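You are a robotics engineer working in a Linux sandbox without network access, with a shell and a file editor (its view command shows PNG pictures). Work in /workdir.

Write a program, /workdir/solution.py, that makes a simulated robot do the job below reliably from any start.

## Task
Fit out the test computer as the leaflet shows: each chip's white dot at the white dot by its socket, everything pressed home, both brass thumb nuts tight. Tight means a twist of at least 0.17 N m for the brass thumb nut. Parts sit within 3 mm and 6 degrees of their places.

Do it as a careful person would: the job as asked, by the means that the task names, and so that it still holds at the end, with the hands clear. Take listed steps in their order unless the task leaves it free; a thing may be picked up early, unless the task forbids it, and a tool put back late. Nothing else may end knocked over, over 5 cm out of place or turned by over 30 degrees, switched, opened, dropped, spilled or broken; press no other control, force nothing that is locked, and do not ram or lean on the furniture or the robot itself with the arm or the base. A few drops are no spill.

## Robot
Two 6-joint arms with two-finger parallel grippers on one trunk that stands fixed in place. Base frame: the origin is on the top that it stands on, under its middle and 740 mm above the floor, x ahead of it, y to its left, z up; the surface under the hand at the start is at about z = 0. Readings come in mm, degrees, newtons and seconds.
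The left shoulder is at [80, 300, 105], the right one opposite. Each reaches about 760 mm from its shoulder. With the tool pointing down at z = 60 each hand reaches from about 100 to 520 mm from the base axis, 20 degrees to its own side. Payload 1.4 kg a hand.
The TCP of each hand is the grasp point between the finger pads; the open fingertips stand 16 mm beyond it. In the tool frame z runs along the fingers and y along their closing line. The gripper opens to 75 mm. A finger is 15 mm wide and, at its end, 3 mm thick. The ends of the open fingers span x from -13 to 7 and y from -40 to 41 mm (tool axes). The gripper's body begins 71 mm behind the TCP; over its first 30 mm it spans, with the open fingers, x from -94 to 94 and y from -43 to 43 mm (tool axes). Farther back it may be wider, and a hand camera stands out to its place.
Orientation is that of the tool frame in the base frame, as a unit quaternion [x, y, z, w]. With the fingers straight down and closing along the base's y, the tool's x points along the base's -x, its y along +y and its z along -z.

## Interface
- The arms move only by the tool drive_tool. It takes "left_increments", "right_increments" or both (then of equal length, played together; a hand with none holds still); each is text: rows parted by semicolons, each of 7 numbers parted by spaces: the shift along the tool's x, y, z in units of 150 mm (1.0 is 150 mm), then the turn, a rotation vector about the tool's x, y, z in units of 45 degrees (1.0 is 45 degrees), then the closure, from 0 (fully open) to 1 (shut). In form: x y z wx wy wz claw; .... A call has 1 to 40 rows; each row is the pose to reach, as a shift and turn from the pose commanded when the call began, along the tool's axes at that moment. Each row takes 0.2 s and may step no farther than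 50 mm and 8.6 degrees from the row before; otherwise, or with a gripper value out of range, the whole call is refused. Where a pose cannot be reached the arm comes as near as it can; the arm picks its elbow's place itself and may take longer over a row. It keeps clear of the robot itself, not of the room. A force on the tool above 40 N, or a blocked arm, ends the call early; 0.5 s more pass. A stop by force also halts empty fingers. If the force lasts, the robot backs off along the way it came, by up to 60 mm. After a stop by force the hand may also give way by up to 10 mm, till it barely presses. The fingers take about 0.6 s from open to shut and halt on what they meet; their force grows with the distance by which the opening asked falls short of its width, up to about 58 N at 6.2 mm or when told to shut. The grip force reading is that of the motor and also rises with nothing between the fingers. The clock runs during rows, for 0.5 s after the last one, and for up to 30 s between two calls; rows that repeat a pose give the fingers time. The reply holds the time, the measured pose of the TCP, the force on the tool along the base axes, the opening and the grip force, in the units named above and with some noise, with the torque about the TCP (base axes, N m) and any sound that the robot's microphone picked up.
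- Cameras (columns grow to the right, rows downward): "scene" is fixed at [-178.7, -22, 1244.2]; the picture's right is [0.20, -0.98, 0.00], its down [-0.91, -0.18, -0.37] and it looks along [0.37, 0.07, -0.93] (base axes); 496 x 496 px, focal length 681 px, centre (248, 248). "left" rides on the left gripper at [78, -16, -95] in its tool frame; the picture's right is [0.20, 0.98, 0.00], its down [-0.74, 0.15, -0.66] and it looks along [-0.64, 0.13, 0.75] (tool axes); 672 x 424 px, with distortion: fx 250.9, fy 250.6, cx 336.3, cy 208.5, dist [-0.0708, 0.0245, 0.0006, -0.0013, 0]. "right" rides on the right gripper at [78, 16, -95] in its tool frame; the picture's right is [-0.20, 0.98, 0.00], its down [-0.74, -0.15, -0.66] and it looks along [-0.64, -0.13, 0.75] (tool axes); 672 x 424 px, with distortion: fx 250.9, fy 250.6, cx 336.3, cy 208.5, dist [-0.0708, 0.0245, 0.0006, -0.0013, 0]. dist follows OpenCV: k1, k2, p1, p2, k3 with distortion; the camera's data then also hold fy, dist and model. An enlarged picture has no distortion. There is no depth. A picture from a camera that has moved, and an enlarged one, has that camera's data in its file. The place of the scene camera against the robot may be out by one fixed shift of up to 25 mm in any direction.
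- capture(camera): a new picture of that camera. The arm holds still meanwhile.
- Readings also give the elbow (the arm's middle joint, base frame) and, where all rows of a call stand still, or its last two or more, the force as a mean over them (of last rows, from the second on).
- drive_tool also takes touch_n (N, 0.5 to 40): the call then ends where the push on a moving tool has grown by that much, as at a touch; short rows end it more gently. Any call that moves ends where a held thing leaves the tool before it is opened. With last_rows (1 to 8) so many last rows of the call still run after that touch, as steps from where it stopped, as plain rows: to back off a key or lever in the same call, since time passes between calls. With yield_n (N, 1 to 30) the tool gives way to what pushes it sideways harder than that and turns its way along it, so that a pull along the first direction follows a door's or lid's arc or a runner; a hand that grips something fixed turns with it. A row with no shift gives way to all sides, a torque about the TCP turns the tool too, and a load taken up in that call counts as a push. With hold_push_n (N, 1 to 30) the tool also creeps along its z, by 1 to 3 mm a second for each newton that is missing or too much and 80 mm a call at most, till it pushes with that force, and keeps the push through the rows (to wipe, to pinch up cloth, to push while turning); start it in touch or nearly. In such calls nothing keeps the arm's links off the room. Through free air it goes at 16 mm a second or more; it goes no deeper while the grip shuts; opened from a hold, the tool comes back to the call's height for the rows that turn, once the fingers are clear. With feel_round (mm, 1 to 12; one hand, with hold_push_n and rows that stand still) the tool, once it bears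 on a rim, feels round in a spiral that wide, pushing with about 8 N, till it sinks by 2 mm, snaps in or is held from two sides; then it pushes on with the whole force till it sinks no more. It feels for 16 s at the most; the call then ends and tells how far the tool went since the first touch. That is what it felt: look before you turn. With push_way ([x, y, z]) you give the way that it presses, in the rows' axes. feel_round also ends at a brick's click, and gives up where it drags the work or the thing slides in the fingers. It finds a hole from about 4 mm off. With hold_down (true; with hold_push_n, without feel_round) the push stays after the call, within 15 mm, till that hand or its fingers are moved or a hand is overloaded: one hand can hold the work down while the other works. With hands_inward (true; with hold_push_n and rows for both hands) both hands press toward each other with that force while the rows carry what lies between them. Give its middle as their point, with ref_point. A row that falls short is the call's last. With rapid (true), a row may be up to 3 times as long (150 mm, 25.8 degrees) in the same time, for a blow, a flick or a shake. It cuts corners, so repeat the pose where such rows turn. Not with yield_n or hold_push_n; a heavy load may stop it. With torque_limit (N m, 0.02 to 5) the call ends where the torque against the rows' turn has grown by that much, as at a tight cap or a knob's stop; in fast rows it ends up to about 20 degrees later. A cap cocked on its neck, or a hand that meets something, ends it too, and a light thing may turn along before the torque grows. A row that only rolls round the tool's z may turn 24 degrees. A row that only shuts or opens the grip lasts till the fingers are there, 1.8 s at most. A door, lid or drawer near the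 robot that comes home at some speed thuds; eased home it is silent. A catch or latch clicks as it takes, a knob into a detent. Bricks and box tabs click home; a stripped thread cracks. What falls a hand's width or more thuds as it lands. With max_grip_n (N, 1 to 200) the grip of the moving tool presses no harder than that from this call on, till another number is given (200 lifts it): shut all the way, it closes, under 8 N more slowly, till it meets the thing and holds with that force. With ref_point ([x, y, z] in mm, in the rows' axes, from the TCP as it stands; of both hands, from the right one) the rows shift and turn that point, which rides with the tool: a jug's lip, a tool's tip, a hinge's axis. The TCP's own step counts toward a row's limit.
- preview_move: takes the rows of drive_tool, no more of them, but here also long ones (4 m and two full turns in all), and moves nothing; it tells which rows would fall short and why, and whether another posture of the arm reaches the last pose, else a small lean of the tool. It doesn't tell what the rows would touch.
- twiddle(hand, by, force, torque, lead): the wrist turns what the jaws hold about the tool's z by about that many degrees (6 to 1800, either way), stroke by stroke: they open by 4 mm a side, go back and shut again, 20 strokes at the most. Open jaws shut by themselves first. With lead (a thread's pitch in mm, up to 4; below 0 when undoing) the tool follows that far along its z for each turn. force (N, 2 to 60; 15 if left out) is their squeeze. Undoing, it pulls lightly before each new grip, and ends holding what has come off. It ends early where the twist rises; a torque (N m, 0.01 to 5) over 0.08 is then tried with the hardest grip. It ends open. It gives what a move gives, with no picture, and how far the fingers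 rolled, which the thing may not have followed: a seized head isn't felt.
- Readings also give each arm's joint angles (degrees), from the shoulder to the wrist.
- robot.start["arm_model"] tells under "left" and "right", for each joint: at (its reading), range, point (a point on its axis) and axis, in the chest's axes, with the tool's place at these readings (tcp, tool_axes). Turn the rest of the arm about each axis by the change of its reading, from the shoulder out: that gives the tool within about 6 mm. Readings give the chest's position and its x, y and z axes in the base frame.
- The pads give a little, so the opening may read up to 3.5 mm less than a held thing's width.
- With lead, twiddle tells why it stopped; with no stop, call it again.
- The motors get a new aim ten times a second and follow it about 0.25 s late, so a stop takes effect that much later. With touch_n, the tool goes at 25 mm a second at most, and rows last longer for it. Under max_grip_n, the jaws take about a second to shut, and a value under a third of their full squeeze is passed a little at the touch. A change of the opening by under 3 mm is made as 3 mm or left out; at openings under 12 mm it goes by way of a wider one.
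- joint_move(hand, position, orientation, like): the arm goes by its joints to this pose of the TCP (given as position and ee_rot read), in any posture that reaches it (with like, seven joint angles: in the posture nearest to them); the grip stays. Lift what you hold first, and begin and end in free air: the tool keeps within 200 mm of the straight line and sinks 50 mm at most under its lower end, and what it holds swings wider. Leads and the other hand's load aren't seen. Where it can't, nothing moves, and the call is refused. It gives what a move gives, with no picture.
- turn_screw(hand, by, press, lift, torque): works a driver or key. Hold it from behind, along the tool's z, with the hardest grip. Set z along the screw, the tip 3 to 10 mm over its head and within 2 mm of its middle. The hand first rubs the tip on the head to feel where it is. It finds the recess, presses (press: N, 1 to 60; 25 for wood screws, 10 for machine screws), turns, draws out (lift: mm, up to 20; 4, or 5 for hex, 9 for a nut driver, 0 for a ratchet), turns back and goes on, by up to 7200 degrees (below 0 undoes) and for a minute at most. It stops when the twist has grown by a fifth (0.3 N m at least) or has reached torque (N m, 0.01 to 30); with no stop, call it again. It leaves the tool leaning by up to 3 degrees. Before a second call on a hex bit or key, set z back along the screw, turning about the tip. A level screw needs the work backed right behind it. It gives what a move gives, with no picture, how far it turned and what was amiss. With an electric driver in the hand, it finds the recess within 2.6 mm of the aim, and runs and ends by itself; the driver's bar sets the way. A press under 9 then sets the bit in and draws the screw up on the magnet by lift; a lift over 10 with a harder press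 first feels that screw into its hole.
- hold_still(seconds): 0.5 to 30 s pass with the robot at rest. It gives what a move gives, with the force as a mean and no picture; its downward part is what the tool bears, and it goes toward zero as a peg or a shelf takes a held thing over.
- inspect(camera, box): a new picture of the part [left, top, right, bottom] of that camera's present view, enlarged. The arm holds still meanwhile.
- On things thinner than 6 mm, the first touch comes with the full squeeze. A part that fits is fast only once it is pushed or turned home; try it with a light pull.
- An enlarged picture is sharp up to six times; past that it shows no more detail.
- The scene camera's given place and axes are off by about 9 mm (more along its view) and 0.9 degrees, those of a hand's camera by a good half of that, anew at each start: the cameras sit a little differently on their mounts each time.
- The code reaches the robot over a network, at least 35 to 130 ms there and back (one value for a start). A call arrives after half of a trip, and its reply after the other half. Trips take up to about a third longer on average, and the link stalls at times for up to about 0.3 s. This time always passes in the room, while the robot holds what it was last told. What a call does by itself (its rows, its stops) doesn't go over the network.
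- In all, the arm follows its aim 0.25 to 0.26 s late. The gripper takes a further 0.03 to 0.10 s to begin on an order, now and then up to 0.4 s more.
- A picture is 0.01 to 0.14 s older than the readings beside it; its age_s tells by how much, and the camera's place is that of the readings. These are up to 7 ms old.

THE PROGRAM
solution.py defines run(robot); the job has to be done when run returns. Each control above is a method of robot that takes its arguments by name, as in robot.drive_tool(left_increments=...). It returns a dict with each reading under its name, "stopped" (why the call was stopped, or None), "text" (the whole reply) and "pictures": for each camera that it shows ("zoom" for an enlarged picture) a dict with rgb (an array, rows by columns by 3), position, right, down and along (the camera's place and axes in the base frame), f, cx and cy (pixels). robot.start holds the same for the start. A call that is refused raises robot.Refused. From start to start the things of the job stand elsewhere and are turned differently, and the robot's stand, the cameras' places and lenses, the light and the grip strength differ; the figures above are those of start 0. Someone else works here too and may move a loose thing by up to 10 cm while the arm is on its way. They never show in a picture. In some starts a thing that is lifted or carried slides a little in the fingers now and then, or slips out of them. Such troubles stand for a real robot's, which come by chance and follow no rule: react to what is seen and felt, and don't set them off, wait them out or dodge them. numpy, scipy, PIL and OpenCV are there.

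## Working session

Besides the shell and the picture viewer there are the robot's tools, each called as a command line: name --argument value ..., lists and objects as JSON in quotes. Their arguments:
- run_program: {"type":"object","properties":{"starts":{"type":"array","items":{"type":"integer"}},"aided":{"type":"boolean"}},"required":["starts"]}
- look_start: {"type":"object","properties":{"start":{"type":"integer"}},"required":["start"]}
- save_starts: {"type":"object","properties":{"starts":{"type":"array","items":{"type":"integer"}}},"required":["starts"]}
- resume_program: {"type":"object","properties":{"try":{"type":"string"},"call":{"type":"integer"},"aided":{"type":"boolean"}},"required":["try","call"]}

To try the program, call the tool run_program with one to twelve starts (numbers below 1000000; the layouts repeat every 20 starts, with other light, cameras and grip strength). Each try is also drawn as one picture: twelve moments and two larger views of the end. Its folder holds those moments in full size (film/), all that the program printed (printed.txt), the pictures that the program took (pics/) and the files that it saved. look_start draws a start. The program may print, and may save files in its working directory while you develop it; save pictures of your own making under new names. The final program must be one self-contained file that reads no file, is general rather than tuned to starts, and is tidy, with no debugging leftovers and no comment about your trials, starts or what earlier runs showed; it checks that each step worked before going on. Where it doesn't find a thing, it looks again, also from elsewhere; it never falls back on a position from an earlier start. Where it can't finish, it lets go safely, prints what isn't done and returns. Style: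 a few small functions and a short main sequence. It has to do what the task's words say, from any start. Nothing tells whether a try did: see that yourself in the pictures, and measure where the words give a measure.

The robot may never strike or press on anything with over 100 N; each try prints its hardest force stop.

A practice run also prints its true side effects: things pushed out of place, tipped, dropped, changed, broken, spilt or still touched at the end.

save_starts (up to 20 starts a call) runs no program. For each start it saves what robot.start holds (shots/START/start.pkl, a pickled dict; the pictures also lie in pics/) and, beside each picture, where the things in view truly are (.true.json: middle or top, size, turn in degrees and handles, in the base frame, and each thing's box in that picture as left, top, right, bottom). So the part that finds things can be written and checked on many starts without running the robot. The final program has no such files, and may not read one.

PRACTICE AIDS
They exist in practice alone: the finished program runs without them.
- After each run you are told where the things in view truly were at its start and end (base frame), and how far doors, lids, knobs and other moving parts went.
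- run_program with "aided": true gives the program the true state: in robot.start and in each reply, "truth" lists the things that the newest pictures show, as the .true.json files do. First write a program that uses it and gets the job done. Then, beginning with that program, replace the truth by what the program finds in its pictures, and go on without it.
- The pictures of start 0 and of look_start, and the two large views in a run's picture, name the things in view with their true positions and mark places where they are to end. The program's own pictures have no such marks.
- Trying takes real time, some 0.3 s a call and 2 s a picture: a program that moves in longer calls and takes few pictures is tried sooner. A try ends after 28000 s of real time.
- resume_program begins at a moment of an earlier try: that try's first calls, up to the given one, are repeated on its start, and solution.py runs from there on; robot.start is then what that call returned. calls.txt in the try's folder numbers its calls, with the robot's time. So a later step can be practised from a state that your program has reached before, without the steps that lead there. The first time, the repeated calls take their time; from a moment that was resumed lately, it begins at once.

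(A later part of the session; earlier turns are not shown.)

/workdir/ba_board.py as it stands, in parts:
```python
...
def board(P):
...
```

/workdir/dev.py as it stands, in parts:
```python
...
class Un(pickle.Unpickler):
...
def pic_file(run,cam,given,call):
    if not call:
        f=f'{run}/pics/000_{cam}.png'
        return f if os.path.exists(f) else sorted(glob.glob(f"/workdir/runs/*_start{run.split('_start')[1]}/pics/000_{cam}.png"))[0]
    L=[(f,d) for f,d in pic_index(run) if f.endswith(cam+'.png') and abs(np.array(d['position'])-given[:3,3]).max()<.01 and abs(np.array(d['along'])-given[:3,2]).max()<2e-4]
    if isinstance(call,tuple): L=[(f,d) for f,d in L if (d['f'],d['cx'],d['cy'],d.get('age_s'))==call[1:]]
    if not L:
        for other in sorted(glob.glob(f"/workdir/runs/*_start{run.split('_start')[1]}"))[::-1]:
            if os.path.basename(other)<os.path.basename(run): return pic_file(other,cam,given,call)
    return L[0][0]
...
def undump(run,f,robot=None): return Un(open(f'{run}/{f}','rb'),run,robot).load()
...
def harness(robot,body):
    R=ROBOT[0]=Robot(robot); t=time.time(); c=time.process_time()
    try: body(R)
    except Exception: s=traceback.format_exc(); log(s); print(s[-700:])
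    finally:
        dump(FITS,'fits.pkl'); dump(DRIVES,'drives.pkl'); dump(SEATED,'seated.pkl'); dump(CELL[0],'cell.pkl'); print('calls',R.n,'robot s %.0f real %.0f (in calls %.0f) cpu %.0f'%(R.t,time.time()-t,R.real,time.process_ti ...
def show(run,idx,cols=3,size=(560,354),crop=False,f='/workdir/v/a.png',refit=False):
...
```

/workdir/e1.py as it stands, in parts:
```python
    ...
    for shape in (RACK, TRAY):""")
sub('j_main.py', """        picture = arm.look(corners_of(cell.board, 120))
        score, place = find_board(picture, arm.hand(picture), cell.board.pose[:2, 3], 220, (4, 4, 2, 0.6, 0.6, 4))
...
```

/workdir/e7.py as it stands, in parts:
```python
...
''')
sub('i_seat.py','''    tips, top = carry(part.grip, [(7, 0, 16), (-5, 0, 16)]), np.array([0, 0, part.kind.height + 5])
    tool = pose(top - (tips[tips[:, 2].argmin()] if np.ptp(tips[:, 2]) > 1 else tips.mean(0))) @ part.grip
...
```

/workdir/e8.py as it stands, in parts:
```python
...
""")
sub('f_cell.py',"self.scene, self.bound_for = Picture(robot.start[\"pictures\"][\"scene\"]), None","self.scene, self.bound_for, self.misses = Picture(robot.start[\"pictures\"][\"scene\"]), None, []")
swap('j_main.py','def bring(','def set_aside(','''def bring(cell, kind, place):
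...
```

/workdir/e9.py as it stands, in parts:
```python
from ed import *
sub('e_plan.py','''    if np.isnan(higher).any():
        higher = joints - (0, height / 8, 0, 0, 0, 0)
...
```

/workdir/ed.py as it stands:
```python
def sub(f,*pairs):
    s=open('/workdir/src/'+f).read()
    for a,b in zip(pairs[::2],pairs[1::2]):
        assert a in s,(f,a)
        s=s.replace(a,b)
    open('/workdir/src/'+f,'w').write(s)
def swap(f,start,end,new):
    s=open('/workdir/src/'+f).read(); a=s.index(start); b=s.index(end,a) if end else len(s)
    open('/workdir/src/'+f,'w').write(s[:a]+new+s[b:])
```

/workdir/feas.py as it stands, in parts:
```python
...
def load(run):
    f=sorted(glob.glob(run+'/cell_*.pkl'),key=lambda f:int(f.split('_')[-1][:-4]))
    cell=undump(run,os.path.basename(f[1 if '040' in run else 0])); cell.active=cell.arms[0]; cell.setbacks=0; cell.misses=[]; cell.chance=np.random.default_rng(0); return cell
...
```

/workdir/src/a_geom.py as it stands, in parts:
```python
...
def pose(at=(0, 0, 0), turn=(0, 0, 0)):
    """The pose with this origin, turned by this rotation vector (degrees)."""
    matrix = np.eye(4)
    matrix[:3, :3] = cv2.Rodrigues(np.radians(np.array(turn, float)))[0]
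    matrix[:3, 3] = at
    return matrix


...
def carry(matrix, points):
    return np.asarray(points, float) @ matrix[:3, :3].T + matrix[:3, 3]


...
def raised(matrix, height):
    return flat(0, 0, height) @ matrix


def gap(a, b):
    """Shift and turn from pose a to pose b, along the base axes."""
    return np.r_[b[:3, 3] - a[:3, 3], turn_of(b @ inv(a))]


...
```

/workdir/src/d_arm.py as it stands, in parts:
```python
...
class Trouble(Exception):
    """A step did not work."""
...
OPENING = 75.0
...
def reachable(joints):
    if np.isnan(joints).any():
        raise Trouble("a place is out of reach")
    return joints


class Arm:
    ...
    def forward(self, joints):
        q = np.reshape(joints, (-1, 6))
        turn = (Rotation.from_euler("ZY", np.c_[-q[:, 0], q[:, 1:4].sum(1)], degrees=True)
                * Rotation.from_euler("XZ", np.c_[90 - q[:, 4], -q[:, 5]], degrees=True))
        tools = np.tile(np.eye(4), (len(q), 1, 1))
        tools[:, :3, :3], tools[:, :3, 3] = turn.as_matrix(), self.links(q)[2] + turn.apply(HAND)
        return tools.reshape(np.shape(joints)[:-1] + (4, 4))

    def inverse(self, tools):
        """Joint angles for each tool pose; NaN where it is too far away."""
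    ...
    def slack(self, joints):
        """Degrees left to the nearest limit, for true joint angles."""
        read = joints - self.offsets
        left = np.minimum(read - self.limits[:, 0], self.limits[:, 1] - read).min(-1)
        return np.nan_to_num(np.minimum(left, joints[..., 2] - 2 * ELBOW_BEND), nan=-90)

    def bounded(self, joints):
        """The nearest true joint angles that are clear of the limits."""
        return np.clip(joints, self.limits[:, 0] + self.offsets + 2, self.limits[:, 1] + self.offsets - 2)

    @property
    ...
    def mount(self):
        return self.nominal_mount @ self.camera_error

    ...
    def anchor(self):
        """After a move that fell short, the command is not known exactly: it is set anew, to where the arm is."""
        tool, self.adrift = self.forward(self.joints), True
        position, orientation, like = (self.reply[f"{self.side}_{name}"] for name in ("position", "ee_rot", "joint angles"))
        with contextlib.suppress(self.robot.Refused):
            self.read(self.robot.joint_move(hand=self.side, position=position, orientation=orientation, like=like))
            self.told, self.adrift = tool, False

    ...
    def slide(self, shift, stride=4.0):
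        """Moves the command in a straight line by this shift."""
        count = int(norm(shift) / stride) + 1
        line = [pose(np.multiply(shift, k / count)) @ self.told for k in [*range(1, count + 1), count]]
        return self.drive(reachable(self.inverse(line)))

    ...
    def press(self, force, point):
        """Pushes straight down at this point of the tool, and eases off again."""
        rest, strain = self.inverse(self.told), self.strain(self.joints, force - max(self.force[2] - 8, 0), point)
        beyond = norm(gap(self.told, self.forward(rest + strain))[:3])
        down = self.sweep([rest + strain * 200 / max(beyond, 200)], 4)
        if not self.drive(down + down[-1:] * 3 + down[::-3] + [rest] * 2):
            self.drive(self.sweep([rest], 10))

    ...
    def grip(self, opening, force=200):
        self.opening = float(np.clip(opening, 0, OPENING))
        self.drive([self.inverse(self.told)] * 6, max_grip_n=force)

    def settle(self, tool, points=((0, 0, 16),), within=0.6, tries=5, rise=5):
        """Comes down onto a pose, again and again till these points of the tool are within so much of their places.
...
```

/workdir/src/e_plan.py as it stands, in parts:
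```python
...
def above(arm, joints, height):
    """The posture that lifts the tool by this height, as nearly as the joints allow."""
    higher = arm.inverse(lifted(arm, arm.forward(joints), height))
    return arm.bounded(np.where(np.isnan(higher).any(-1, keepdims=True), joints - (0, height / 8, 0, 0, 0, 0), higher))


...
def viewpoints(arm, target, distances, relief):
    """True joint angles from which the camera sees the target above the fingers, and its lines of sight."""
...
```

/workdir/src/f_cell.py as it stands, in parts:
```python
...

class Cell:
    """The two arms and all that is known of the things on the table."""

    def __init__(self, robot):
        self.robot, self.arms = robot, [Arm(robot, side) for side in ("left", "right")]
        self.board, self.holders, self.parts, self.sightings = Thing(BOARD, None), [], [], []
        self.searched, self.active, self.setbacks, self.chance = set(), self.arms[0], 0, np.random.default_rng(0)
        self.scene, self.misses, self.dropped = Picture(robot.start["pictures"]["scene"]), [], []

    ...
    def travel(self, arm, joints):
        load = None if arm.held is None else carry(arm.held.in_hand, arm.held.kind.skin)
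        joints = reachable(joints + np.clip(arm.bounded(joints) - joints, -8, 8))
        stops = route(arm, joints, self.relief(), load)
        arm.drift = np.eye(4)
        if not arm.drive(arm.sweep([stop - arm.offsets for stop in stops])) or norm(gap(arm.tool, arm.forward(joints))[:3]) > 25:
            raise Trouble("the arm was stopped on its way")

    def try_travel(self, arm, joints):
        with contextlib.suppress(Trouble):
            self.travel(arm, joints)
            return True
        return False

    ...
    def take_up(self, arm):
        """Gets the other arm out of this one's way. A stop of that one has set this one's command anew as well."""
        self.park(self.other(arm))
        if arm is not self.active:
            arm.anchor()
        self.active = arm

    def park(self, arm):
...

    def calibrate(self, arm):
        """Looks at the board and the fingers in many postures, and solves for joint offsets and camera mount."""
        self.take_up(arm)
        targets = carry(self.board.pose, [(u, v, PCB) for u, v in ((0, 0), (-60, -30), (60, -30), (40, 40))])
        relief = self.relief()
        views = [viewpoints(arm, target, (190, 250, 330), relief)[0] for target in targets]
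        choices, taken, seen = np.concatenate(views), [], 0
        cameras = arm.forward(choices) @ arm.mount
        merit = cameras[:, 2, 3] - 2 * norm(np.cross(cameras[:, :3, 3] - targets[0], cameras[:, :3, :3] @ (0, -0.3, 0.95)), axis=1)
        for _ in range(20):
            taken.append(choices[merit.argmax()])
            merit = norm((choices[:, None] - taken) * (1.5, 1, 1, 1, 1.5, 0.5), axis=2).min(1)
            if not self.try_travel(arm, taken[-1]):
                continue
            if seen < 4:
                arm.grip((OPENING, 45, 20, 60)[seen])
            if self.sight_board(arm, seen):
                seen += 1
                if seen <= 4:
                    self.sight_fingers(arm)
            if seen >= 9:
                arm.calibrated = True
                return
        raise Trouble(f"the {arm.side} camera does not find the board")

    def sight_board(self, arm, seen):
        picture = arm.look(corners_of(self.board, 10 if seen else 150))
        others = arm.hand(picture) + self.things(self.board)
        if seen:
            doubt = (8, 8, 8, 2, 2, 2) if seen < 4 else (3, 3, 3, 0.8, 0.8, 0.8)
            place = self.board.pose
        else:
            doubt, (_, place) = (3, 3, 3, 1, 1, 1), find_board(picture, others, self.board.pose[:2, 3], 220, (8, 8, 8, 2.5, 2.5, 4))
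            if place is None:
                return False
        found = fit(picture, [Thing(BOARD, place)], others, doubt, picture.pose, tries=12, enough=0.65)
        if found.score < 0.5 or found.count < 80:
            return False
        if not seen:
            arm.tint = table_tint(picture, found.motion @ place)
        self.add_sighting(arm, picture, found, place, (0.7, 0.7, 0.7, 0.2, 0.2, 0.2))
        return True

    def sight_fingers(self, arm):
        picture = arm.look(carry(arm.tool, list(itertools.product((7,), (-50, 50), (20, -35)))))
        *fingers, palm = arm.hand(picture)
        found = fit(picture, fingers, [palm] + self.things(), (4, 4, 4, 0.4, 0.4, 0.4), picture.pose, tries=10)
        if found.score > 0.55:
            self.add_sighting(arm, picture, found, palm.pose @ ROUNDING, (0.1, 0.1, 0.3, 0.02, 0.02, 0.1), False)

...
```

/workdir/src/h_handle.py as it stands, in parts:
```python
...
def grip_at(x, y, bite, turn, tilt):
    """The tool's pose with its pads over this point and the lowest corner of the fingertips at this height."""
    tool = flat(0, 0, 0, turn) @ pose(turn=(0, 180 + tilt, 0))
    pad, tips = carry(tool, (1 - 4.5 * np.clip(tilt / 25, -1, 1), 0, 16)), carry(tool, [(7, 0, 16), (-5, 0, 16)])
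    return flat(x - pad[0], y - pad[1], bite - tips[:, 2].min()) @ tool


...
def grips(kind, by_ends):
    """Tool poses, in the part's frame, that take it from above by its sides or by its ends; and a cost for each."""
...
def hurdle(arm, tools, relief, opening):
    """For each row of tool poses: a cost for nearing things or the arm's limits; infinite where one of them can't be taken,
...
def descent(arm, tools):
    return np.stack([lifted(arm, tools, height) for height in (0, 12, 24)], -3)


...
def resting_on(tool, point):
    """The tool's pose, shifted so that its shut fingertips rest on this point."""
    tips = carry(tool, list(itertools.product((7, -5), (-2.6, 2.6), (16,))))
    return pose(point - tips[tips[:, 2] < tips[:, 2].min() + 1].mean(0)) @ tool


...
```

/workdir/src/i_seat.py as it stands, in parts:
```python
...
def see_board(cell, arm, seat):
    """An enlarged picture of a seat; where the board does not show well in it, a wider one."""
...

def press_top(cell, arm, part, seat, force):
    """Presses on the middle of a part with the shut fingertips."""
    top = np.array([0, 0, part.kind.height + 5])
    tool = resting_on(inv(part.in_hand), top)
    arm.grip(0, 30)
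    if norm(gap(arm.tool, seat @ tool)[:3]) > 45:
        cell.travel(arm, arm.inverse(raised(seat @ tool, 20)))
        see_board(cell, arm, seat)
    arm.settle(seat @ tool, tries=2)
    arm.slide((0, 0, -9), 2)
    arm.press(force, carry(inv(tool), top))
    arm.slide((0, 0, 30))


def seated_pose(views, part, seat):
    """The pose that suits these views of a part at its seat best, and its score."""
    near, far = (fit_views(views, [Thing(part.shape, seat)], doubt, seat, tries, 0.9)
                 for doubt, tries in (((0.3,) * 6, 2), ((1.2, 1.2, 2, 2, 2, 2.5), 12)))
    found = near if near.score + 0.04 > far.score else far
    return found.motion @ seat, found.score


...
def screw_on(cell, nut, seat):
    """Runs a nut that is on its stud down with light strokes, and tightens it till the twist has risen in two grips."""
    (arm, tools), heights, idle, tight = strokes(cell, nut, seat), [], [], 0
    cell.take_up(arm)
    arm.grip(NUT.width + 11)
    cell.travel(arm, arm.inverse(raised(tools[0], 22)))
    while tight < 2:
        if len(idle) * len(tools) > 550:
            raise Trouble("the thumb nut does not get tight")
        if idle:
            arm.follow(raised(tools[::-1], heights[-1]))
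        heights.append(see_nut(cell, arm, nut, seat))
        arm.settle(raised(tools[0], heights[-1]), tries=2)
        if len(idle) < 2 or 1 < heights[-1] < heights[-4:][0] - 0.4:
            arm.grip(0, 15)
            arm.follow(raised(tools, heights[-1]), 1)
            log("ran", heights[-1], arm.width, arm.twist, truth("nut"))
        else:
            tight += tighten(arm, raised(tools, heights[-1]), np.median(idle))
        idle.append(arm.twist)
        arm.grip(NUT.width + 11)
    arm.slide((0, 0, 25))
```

View /workdir/v/a.png

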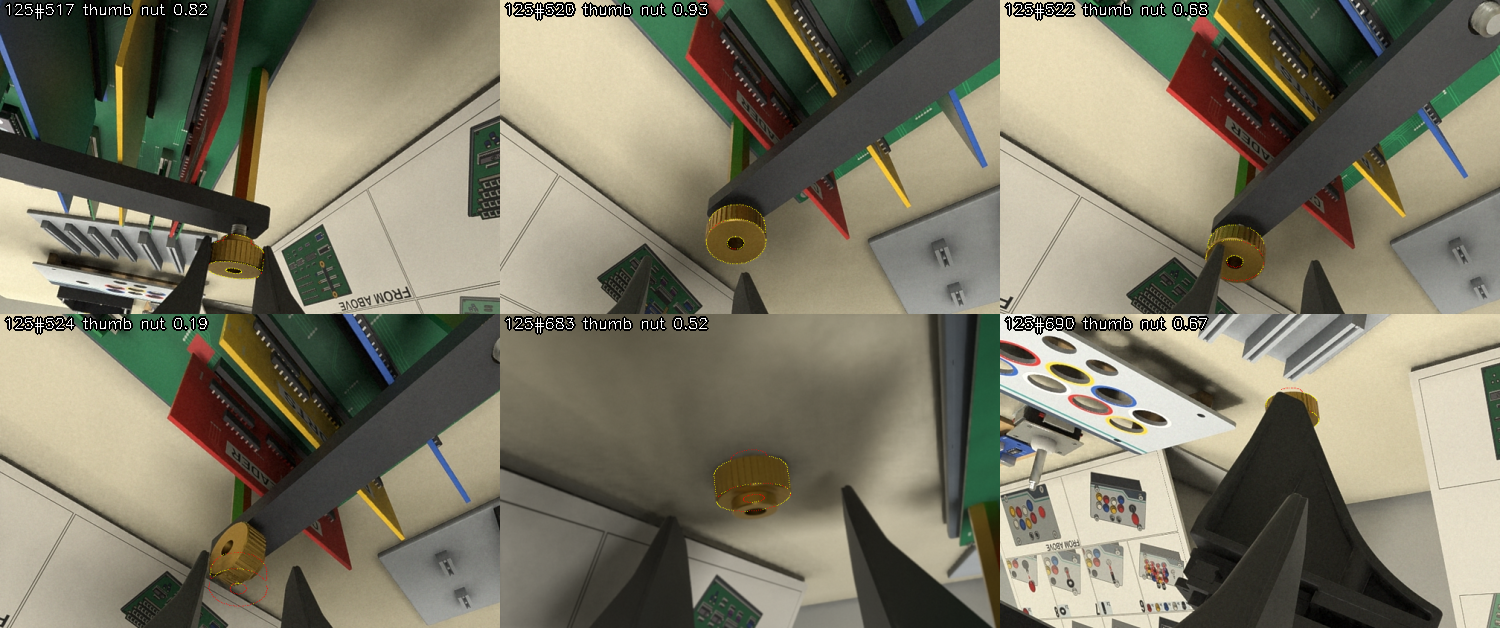

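```bash
cd /workdir && grep -n "import" src/a_geom.py && python - <<'EOF'
from ed import *
sub('d_arm.py', '''    def bounded(self, joints):
        """The nearest true joint angles that are clear of the limits."""
        return np.clip(joints, self.limits[:, 0] + self.offsets + 2, self.limits[:, 1] + self.offsets - 2)
''', '''    def bounds(self):
        """The lowest and the highest true joint angles that are clear of the limits."""
        return self.limits.T + self.offsets + [[2], [-2]]

    def bounded(self, joints):
        """A posture clear of the limits that has the tool in the same place as this one, turned as little as need be."""
        if self.slack(reachable(joints)) > 1:
            return joints
        tool, weights = self.forward(joints), (1, 1, 1, 0.3, 0.3, 0.3)
        nearest = least_squares(lambda q: gap(tool, self.forward(q)) * weights, np.clip(joints, *self.bounds()), bounds=self.bounds())
        if nearest.cost > 12:
            raise Trouble("a place is out of reach")
        return nearest.x
''')
sub('e_plan.py', """    return arm.bounded(np.where(np.isnan(higher).any(-1, keepdims=True), joints - (0, height / 8, 0, 0, 0, 0), higher))
""", """    return np.clip(np.where(np.isnan(higher).any(-1, keepdims=True), joints - (0, height / 8, 0, 0, 0, 0), higher), *arm.bounds())
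""")
sub('f_cell.py', """        joints = reachable(joints + np.clip(arm.bounded(joints) - joints, -8, 8))
""", """        joints = arm.bounded(joints)
""")
swap('f_cell.py', '''    def calibrate(self, arm):''', '''    def sight_board(self, arm, seen):''', '''    def calibrate(self, arm):
        """Looks at the board and the fingers in many postures, and solves for joint offsets and camera mount.
        Where the board is not found, the next posture lies nearer to one in which it was."""
        self.take_up(arm)
        targets = carry(self.board.pose, [(u, v, PCB) for u, v in ((0, 0), (-60, -30), (60, -30), (40, 40))])
        relief = self.relief()
        choices = np.concatenate([viewpoints(arm, target, (190, 250, 330), relief)[0] for target in targets])
        cameras, taken, seen, stride = arm.forward(choices) @ arm.mount, [], [], np.inf
        merit = cameras[:, 2, 3] - 2 * norm(np.cross(cameras[:, :3, 3] - targets[0], cameras[:, :3, :3] @ (0, -0.3, 0.95)), axis=1)
        for _ in range(30):
            taken.append(choices[merit.argmax()])
            if self.try_travel(arm, taken[-1]):
                if len(seen) < 4:
                    arm.grip((OPENING, 45, 20, 60)[len(seen)])
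                if self.sight_board(arm, len(seen)):
                    seen, stride = seen + taken[-1:], 2 * stride
                    if len(seen) <= 4:
                        self.sight_fingers(arm)
                elif seen:
                    stride = max(apart(taken[-1][None], seen)[0] / 2, 30)
            if len(seen) >= 9:
                arm.calibrated = True
                return
            merit = apart(choices, taken) * (apart(choices, seen) < stride if seen else 1)
        raise Trouble(f"the {arm.side} camera does not find the board")

''')
sub('f_cell.py', '''class Cell:''', '''def apart(postures, others):
    """How far each posture is from the nearest of the others."""
    return norm((postures[:, None] - others) * (1.5, 1, 1, 1, 1.5, 0.5), axis=2).min(1)


class Cell:''')
swap('i_seat.py', '''def press_top(cell''', '''def seated_pose(''', '''def press_top(cell, arm, part, seat, force):
    """Presses on the middle of a part with the shut fingertips, if it can with the hand turned as it was to seat it."""
    top = np.array([0, 0, part.kind.height + 5])
    tools = np.array([resting_on(tool, top) for tool in (inv(part.in_hand), *grips(part.kind, False)[0], *grips(part.kind, True)[0])])
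    costs = np.r_[-20, np.tile(grips(part.kind, False)[1], 2)[:len(tools) - 1]]
    best = (costs + hurdle(arm, descent(arm, seat @ tools), cell.relief(part), 0)).argmin()
    tool = tools[best]
    arm.grip(0, 30)
    if best or norm(gap(arm.tool, seat @ tool)[:3]) > 45:
        cell.travel(arm, arm.inverse(raised(seat @ tool, 20)))
        see_board(cell, arm, seat)
    arm.settle(seat @ tool, tries=2)
    arm.slide((0, 0, -9), 2)
    arm.press(force, carry(inv(tool), top))
    arm.slide((0, 0, 30))


''')
sub('i_seat.py', '''    tools = np.array([resting_on(tool, top) for tool in (inv(part.in_hand), *grips(part.kind, False)[0], *grips(part.kind, True)[0])])
    costs = np.r_[-20, np.tile(grips(part.kind, False)[1], 2)[:len(tools) - 1]]
''', '''    turns = np.array(list(itertools.product(range(0, 360, 30), range(-30, 31, 10))))
    tools = np.array([resting_on(tool, top) for tool in (inv(part.in_hand), *(grip_at(0, 0, 0, *turn) for turn in turns))])
    costs = np.r_[10 * cell.setbacks - 30, abs(turns[:, 1]) / 10]
''', """        arm.settle(raised(tools[0], heights[-1]), tries=2)
""", """        arm.settle(raised(tools[0], heights[-1]), tries=2)
        if norm(gap(arm.tool, raised(tools[0], heights[-1]))[:3] * (1, 1, 0.7)) > 5:
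            raise Trouble("the fingers do not get round the thumb nut")
""")
sub('j_main.py', """    arm.anchor()
    if gone is cell.board:""", """    arm.anchor()
    arm.lag = np.zeros(6)
    if gone is cell.board:""")
EOF
cat > t99.py <<'EOF'
from dev import *
run=glob.glob('/workdir/runs/078_start125')[0]
cell=Un(open(f'{run}/cell_807.pkl','rb'),run,None).load()
a=cell.arms[0]
for q in ([29,34,55,90,99,60],[29,34,55,95,99,60],[29,34,55,105,99,60],[21,-14,143,45,71,117],[21,-14,143,45,71,124],[21,50,20,45,71,24]):
    q=np.array(q,float); t=time.time()
    try: b=a.bounded(q); print(q,b.round(1),gap(a.forward(q),a.forward(b)).round(1),'%.2fs'%(time.time()-t))
    except Trouble as e: print(q,e)
# press_top choices
for r in ('078_start140','078_start138','078_start139','078_start131','078_start137','078_start150'):
    run=glob.glob('/workdir/runs/'+r)[0]; cell=undump(run,'cell.pkl'); o=[]
    allp=list(cell.parts)
    for part in allp:
        if part.kind in (*CHIPS,SINK) and part.place is not None:
            order=[k for k,_ in SEATS]
            cell.parts=[p for p in allp if p.place is not None and order.index(p.kind)<=order.index(part.kind)]
            arm=part.arm; seat=cell.board.pose@part.place; top=np.array([0,0,part.kind.height+5])
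            turns = np.array(list(itertools.product(range(0, 360, 30), range(-30, 31, 10))))
            tools = np.array([resting_on(tool, top) for tool in (inv(part.in_hand), *(grip_at(0, 0, 0, *turn) for turn in turns))])
            h=hurdle(arm, descent(arm, seat @ tools), cell.relief(part), 0); c=np.r_[-30,abs(turns[:,1])/10]+h; b=c.argmin()
            o.append('%s %.1f %s'%(part.kind.name[:4],h[0],'' if b==0 else str(turns[b-1])+'%.1f'%c[b]))
    print(r,o)
EOF
python t99.py
```

```text
7:import contextlib
8:import functools
9:import itertools
10:from collections import Counter
11:from dataclasses import dataclass
13:import cv2
14:import numpy as np
15:from numpy.linalg import inv, norm
16:from scipy.optimize import least_squares
17:from scipy.spatial import ConvexHull
18:from scipy.spatial.transform import Rotation
[29. 34. 55. 90. 99. 60.] [28.9 28.6 63.2 82.8 98.7 59.5] [-0.   0.  -0.1 -2.3 -3.6 -0.4] 0.02s
[29. 34. 55. 95. 99. 60.] [28.8 24.7 68.5 82.8 98.4 59. ] [-0.   0.  -0.1 -4.3 -6.5 -0.7] 0.01s
[ 29.  34.  55. 105.  99.  60.] a place is out of reach
[ 21. -14. 143.  45.  71. 117.] [ 21. -14. 143.  45.  71. 117.] [ 0.  0.  0. -0.  0.  0.] 0.00s
[ 21. -14. 143.  45.  71. 124.] [ 18.5 -11.  141.7  45.7  68.  116.9] [ 0.   0.1  0.  -2.3  0.8 -4.3] 0.01s
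[21. 50. 20. 45. 71. 24.] [21. 50. 20. 45. 71. 24.] [0. 0. 0. 0. 0. 0.] 0.00s
078_start140 ['proc 0.2 ', 'ROM 0.4 ', 'ROM 0.6 ', 'vide 0.4 ', 'cloc inf [330   0]0.3']
078_start138 ['ROM 0.4 ', 'vide 0.3 ', 'cloc 0.3 ', 'proc 0.3 ', 'ROM 0.3 ', 'heat 0.3 ']
078_start139 ['heat 0.4 ', 'cloc 0.4 ', 'proc 0.4 ', 'ROM 1.3 ', 'ROM 0.3 ', 'vide 0.4 ']
078_start131 ['proc 0.4 ', 'cloc 0.4 ', 'heat 0.3 ', 'vide 0.3 ', 'ROM 0.4 ', 'ROM 0.3 ']
078_start137 ['cloc 0.4 ', 'ROM 0.3 ', 'ROM 0.3 ', 'vide 0.3 ', 'proc 0.3 ', 'heat 0.3 ']
078_start150 ['heat 0.4 ', 'vide 0.3 ', 'ROM 0.3 ', 'cloc 0.4 ', 'proc 0.3 ', 'ROM 0.3 ']
```

```bash
cd /workdir && python -c "import core; print('ok')" && cat solution.py | head -50 && wc -l src/*.py
```

```text
ok
import sys; sys.path.insert(0,'/workdir')
from dev import *
RESUME=None
def body(robot):
    if RESUME: cell=resume(robot,*RESUME)
    else: cell=Cell(robot); set_up(cell); checkpoint()
    done=sum(p.home for p in cell.parts)
    try:
        for k,(kind,place) in list(enumerate(SEATS))[done:]:
            log('STEP',k,kind.name); do_step(cell,kind,place); checkpoint(); done=k+1
    except Trouble as e: print('stopped',e); log('STOPPED',e)
    finally: print('steps done',done)
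    stand_back(cell)
def run(robot): harness(robot,body)
   118 src/a_geom.py
   145 src/b_models.py
   257 src/c_vision.py
   236 src/d_arm.py
   134 src/e_plan.py
   186 src/f_cell.py
   245 src/g_survey.py
   390 src/h_handle.py
   261 src/i_seat.py
   164 src/j_main.py
  2136 total
```

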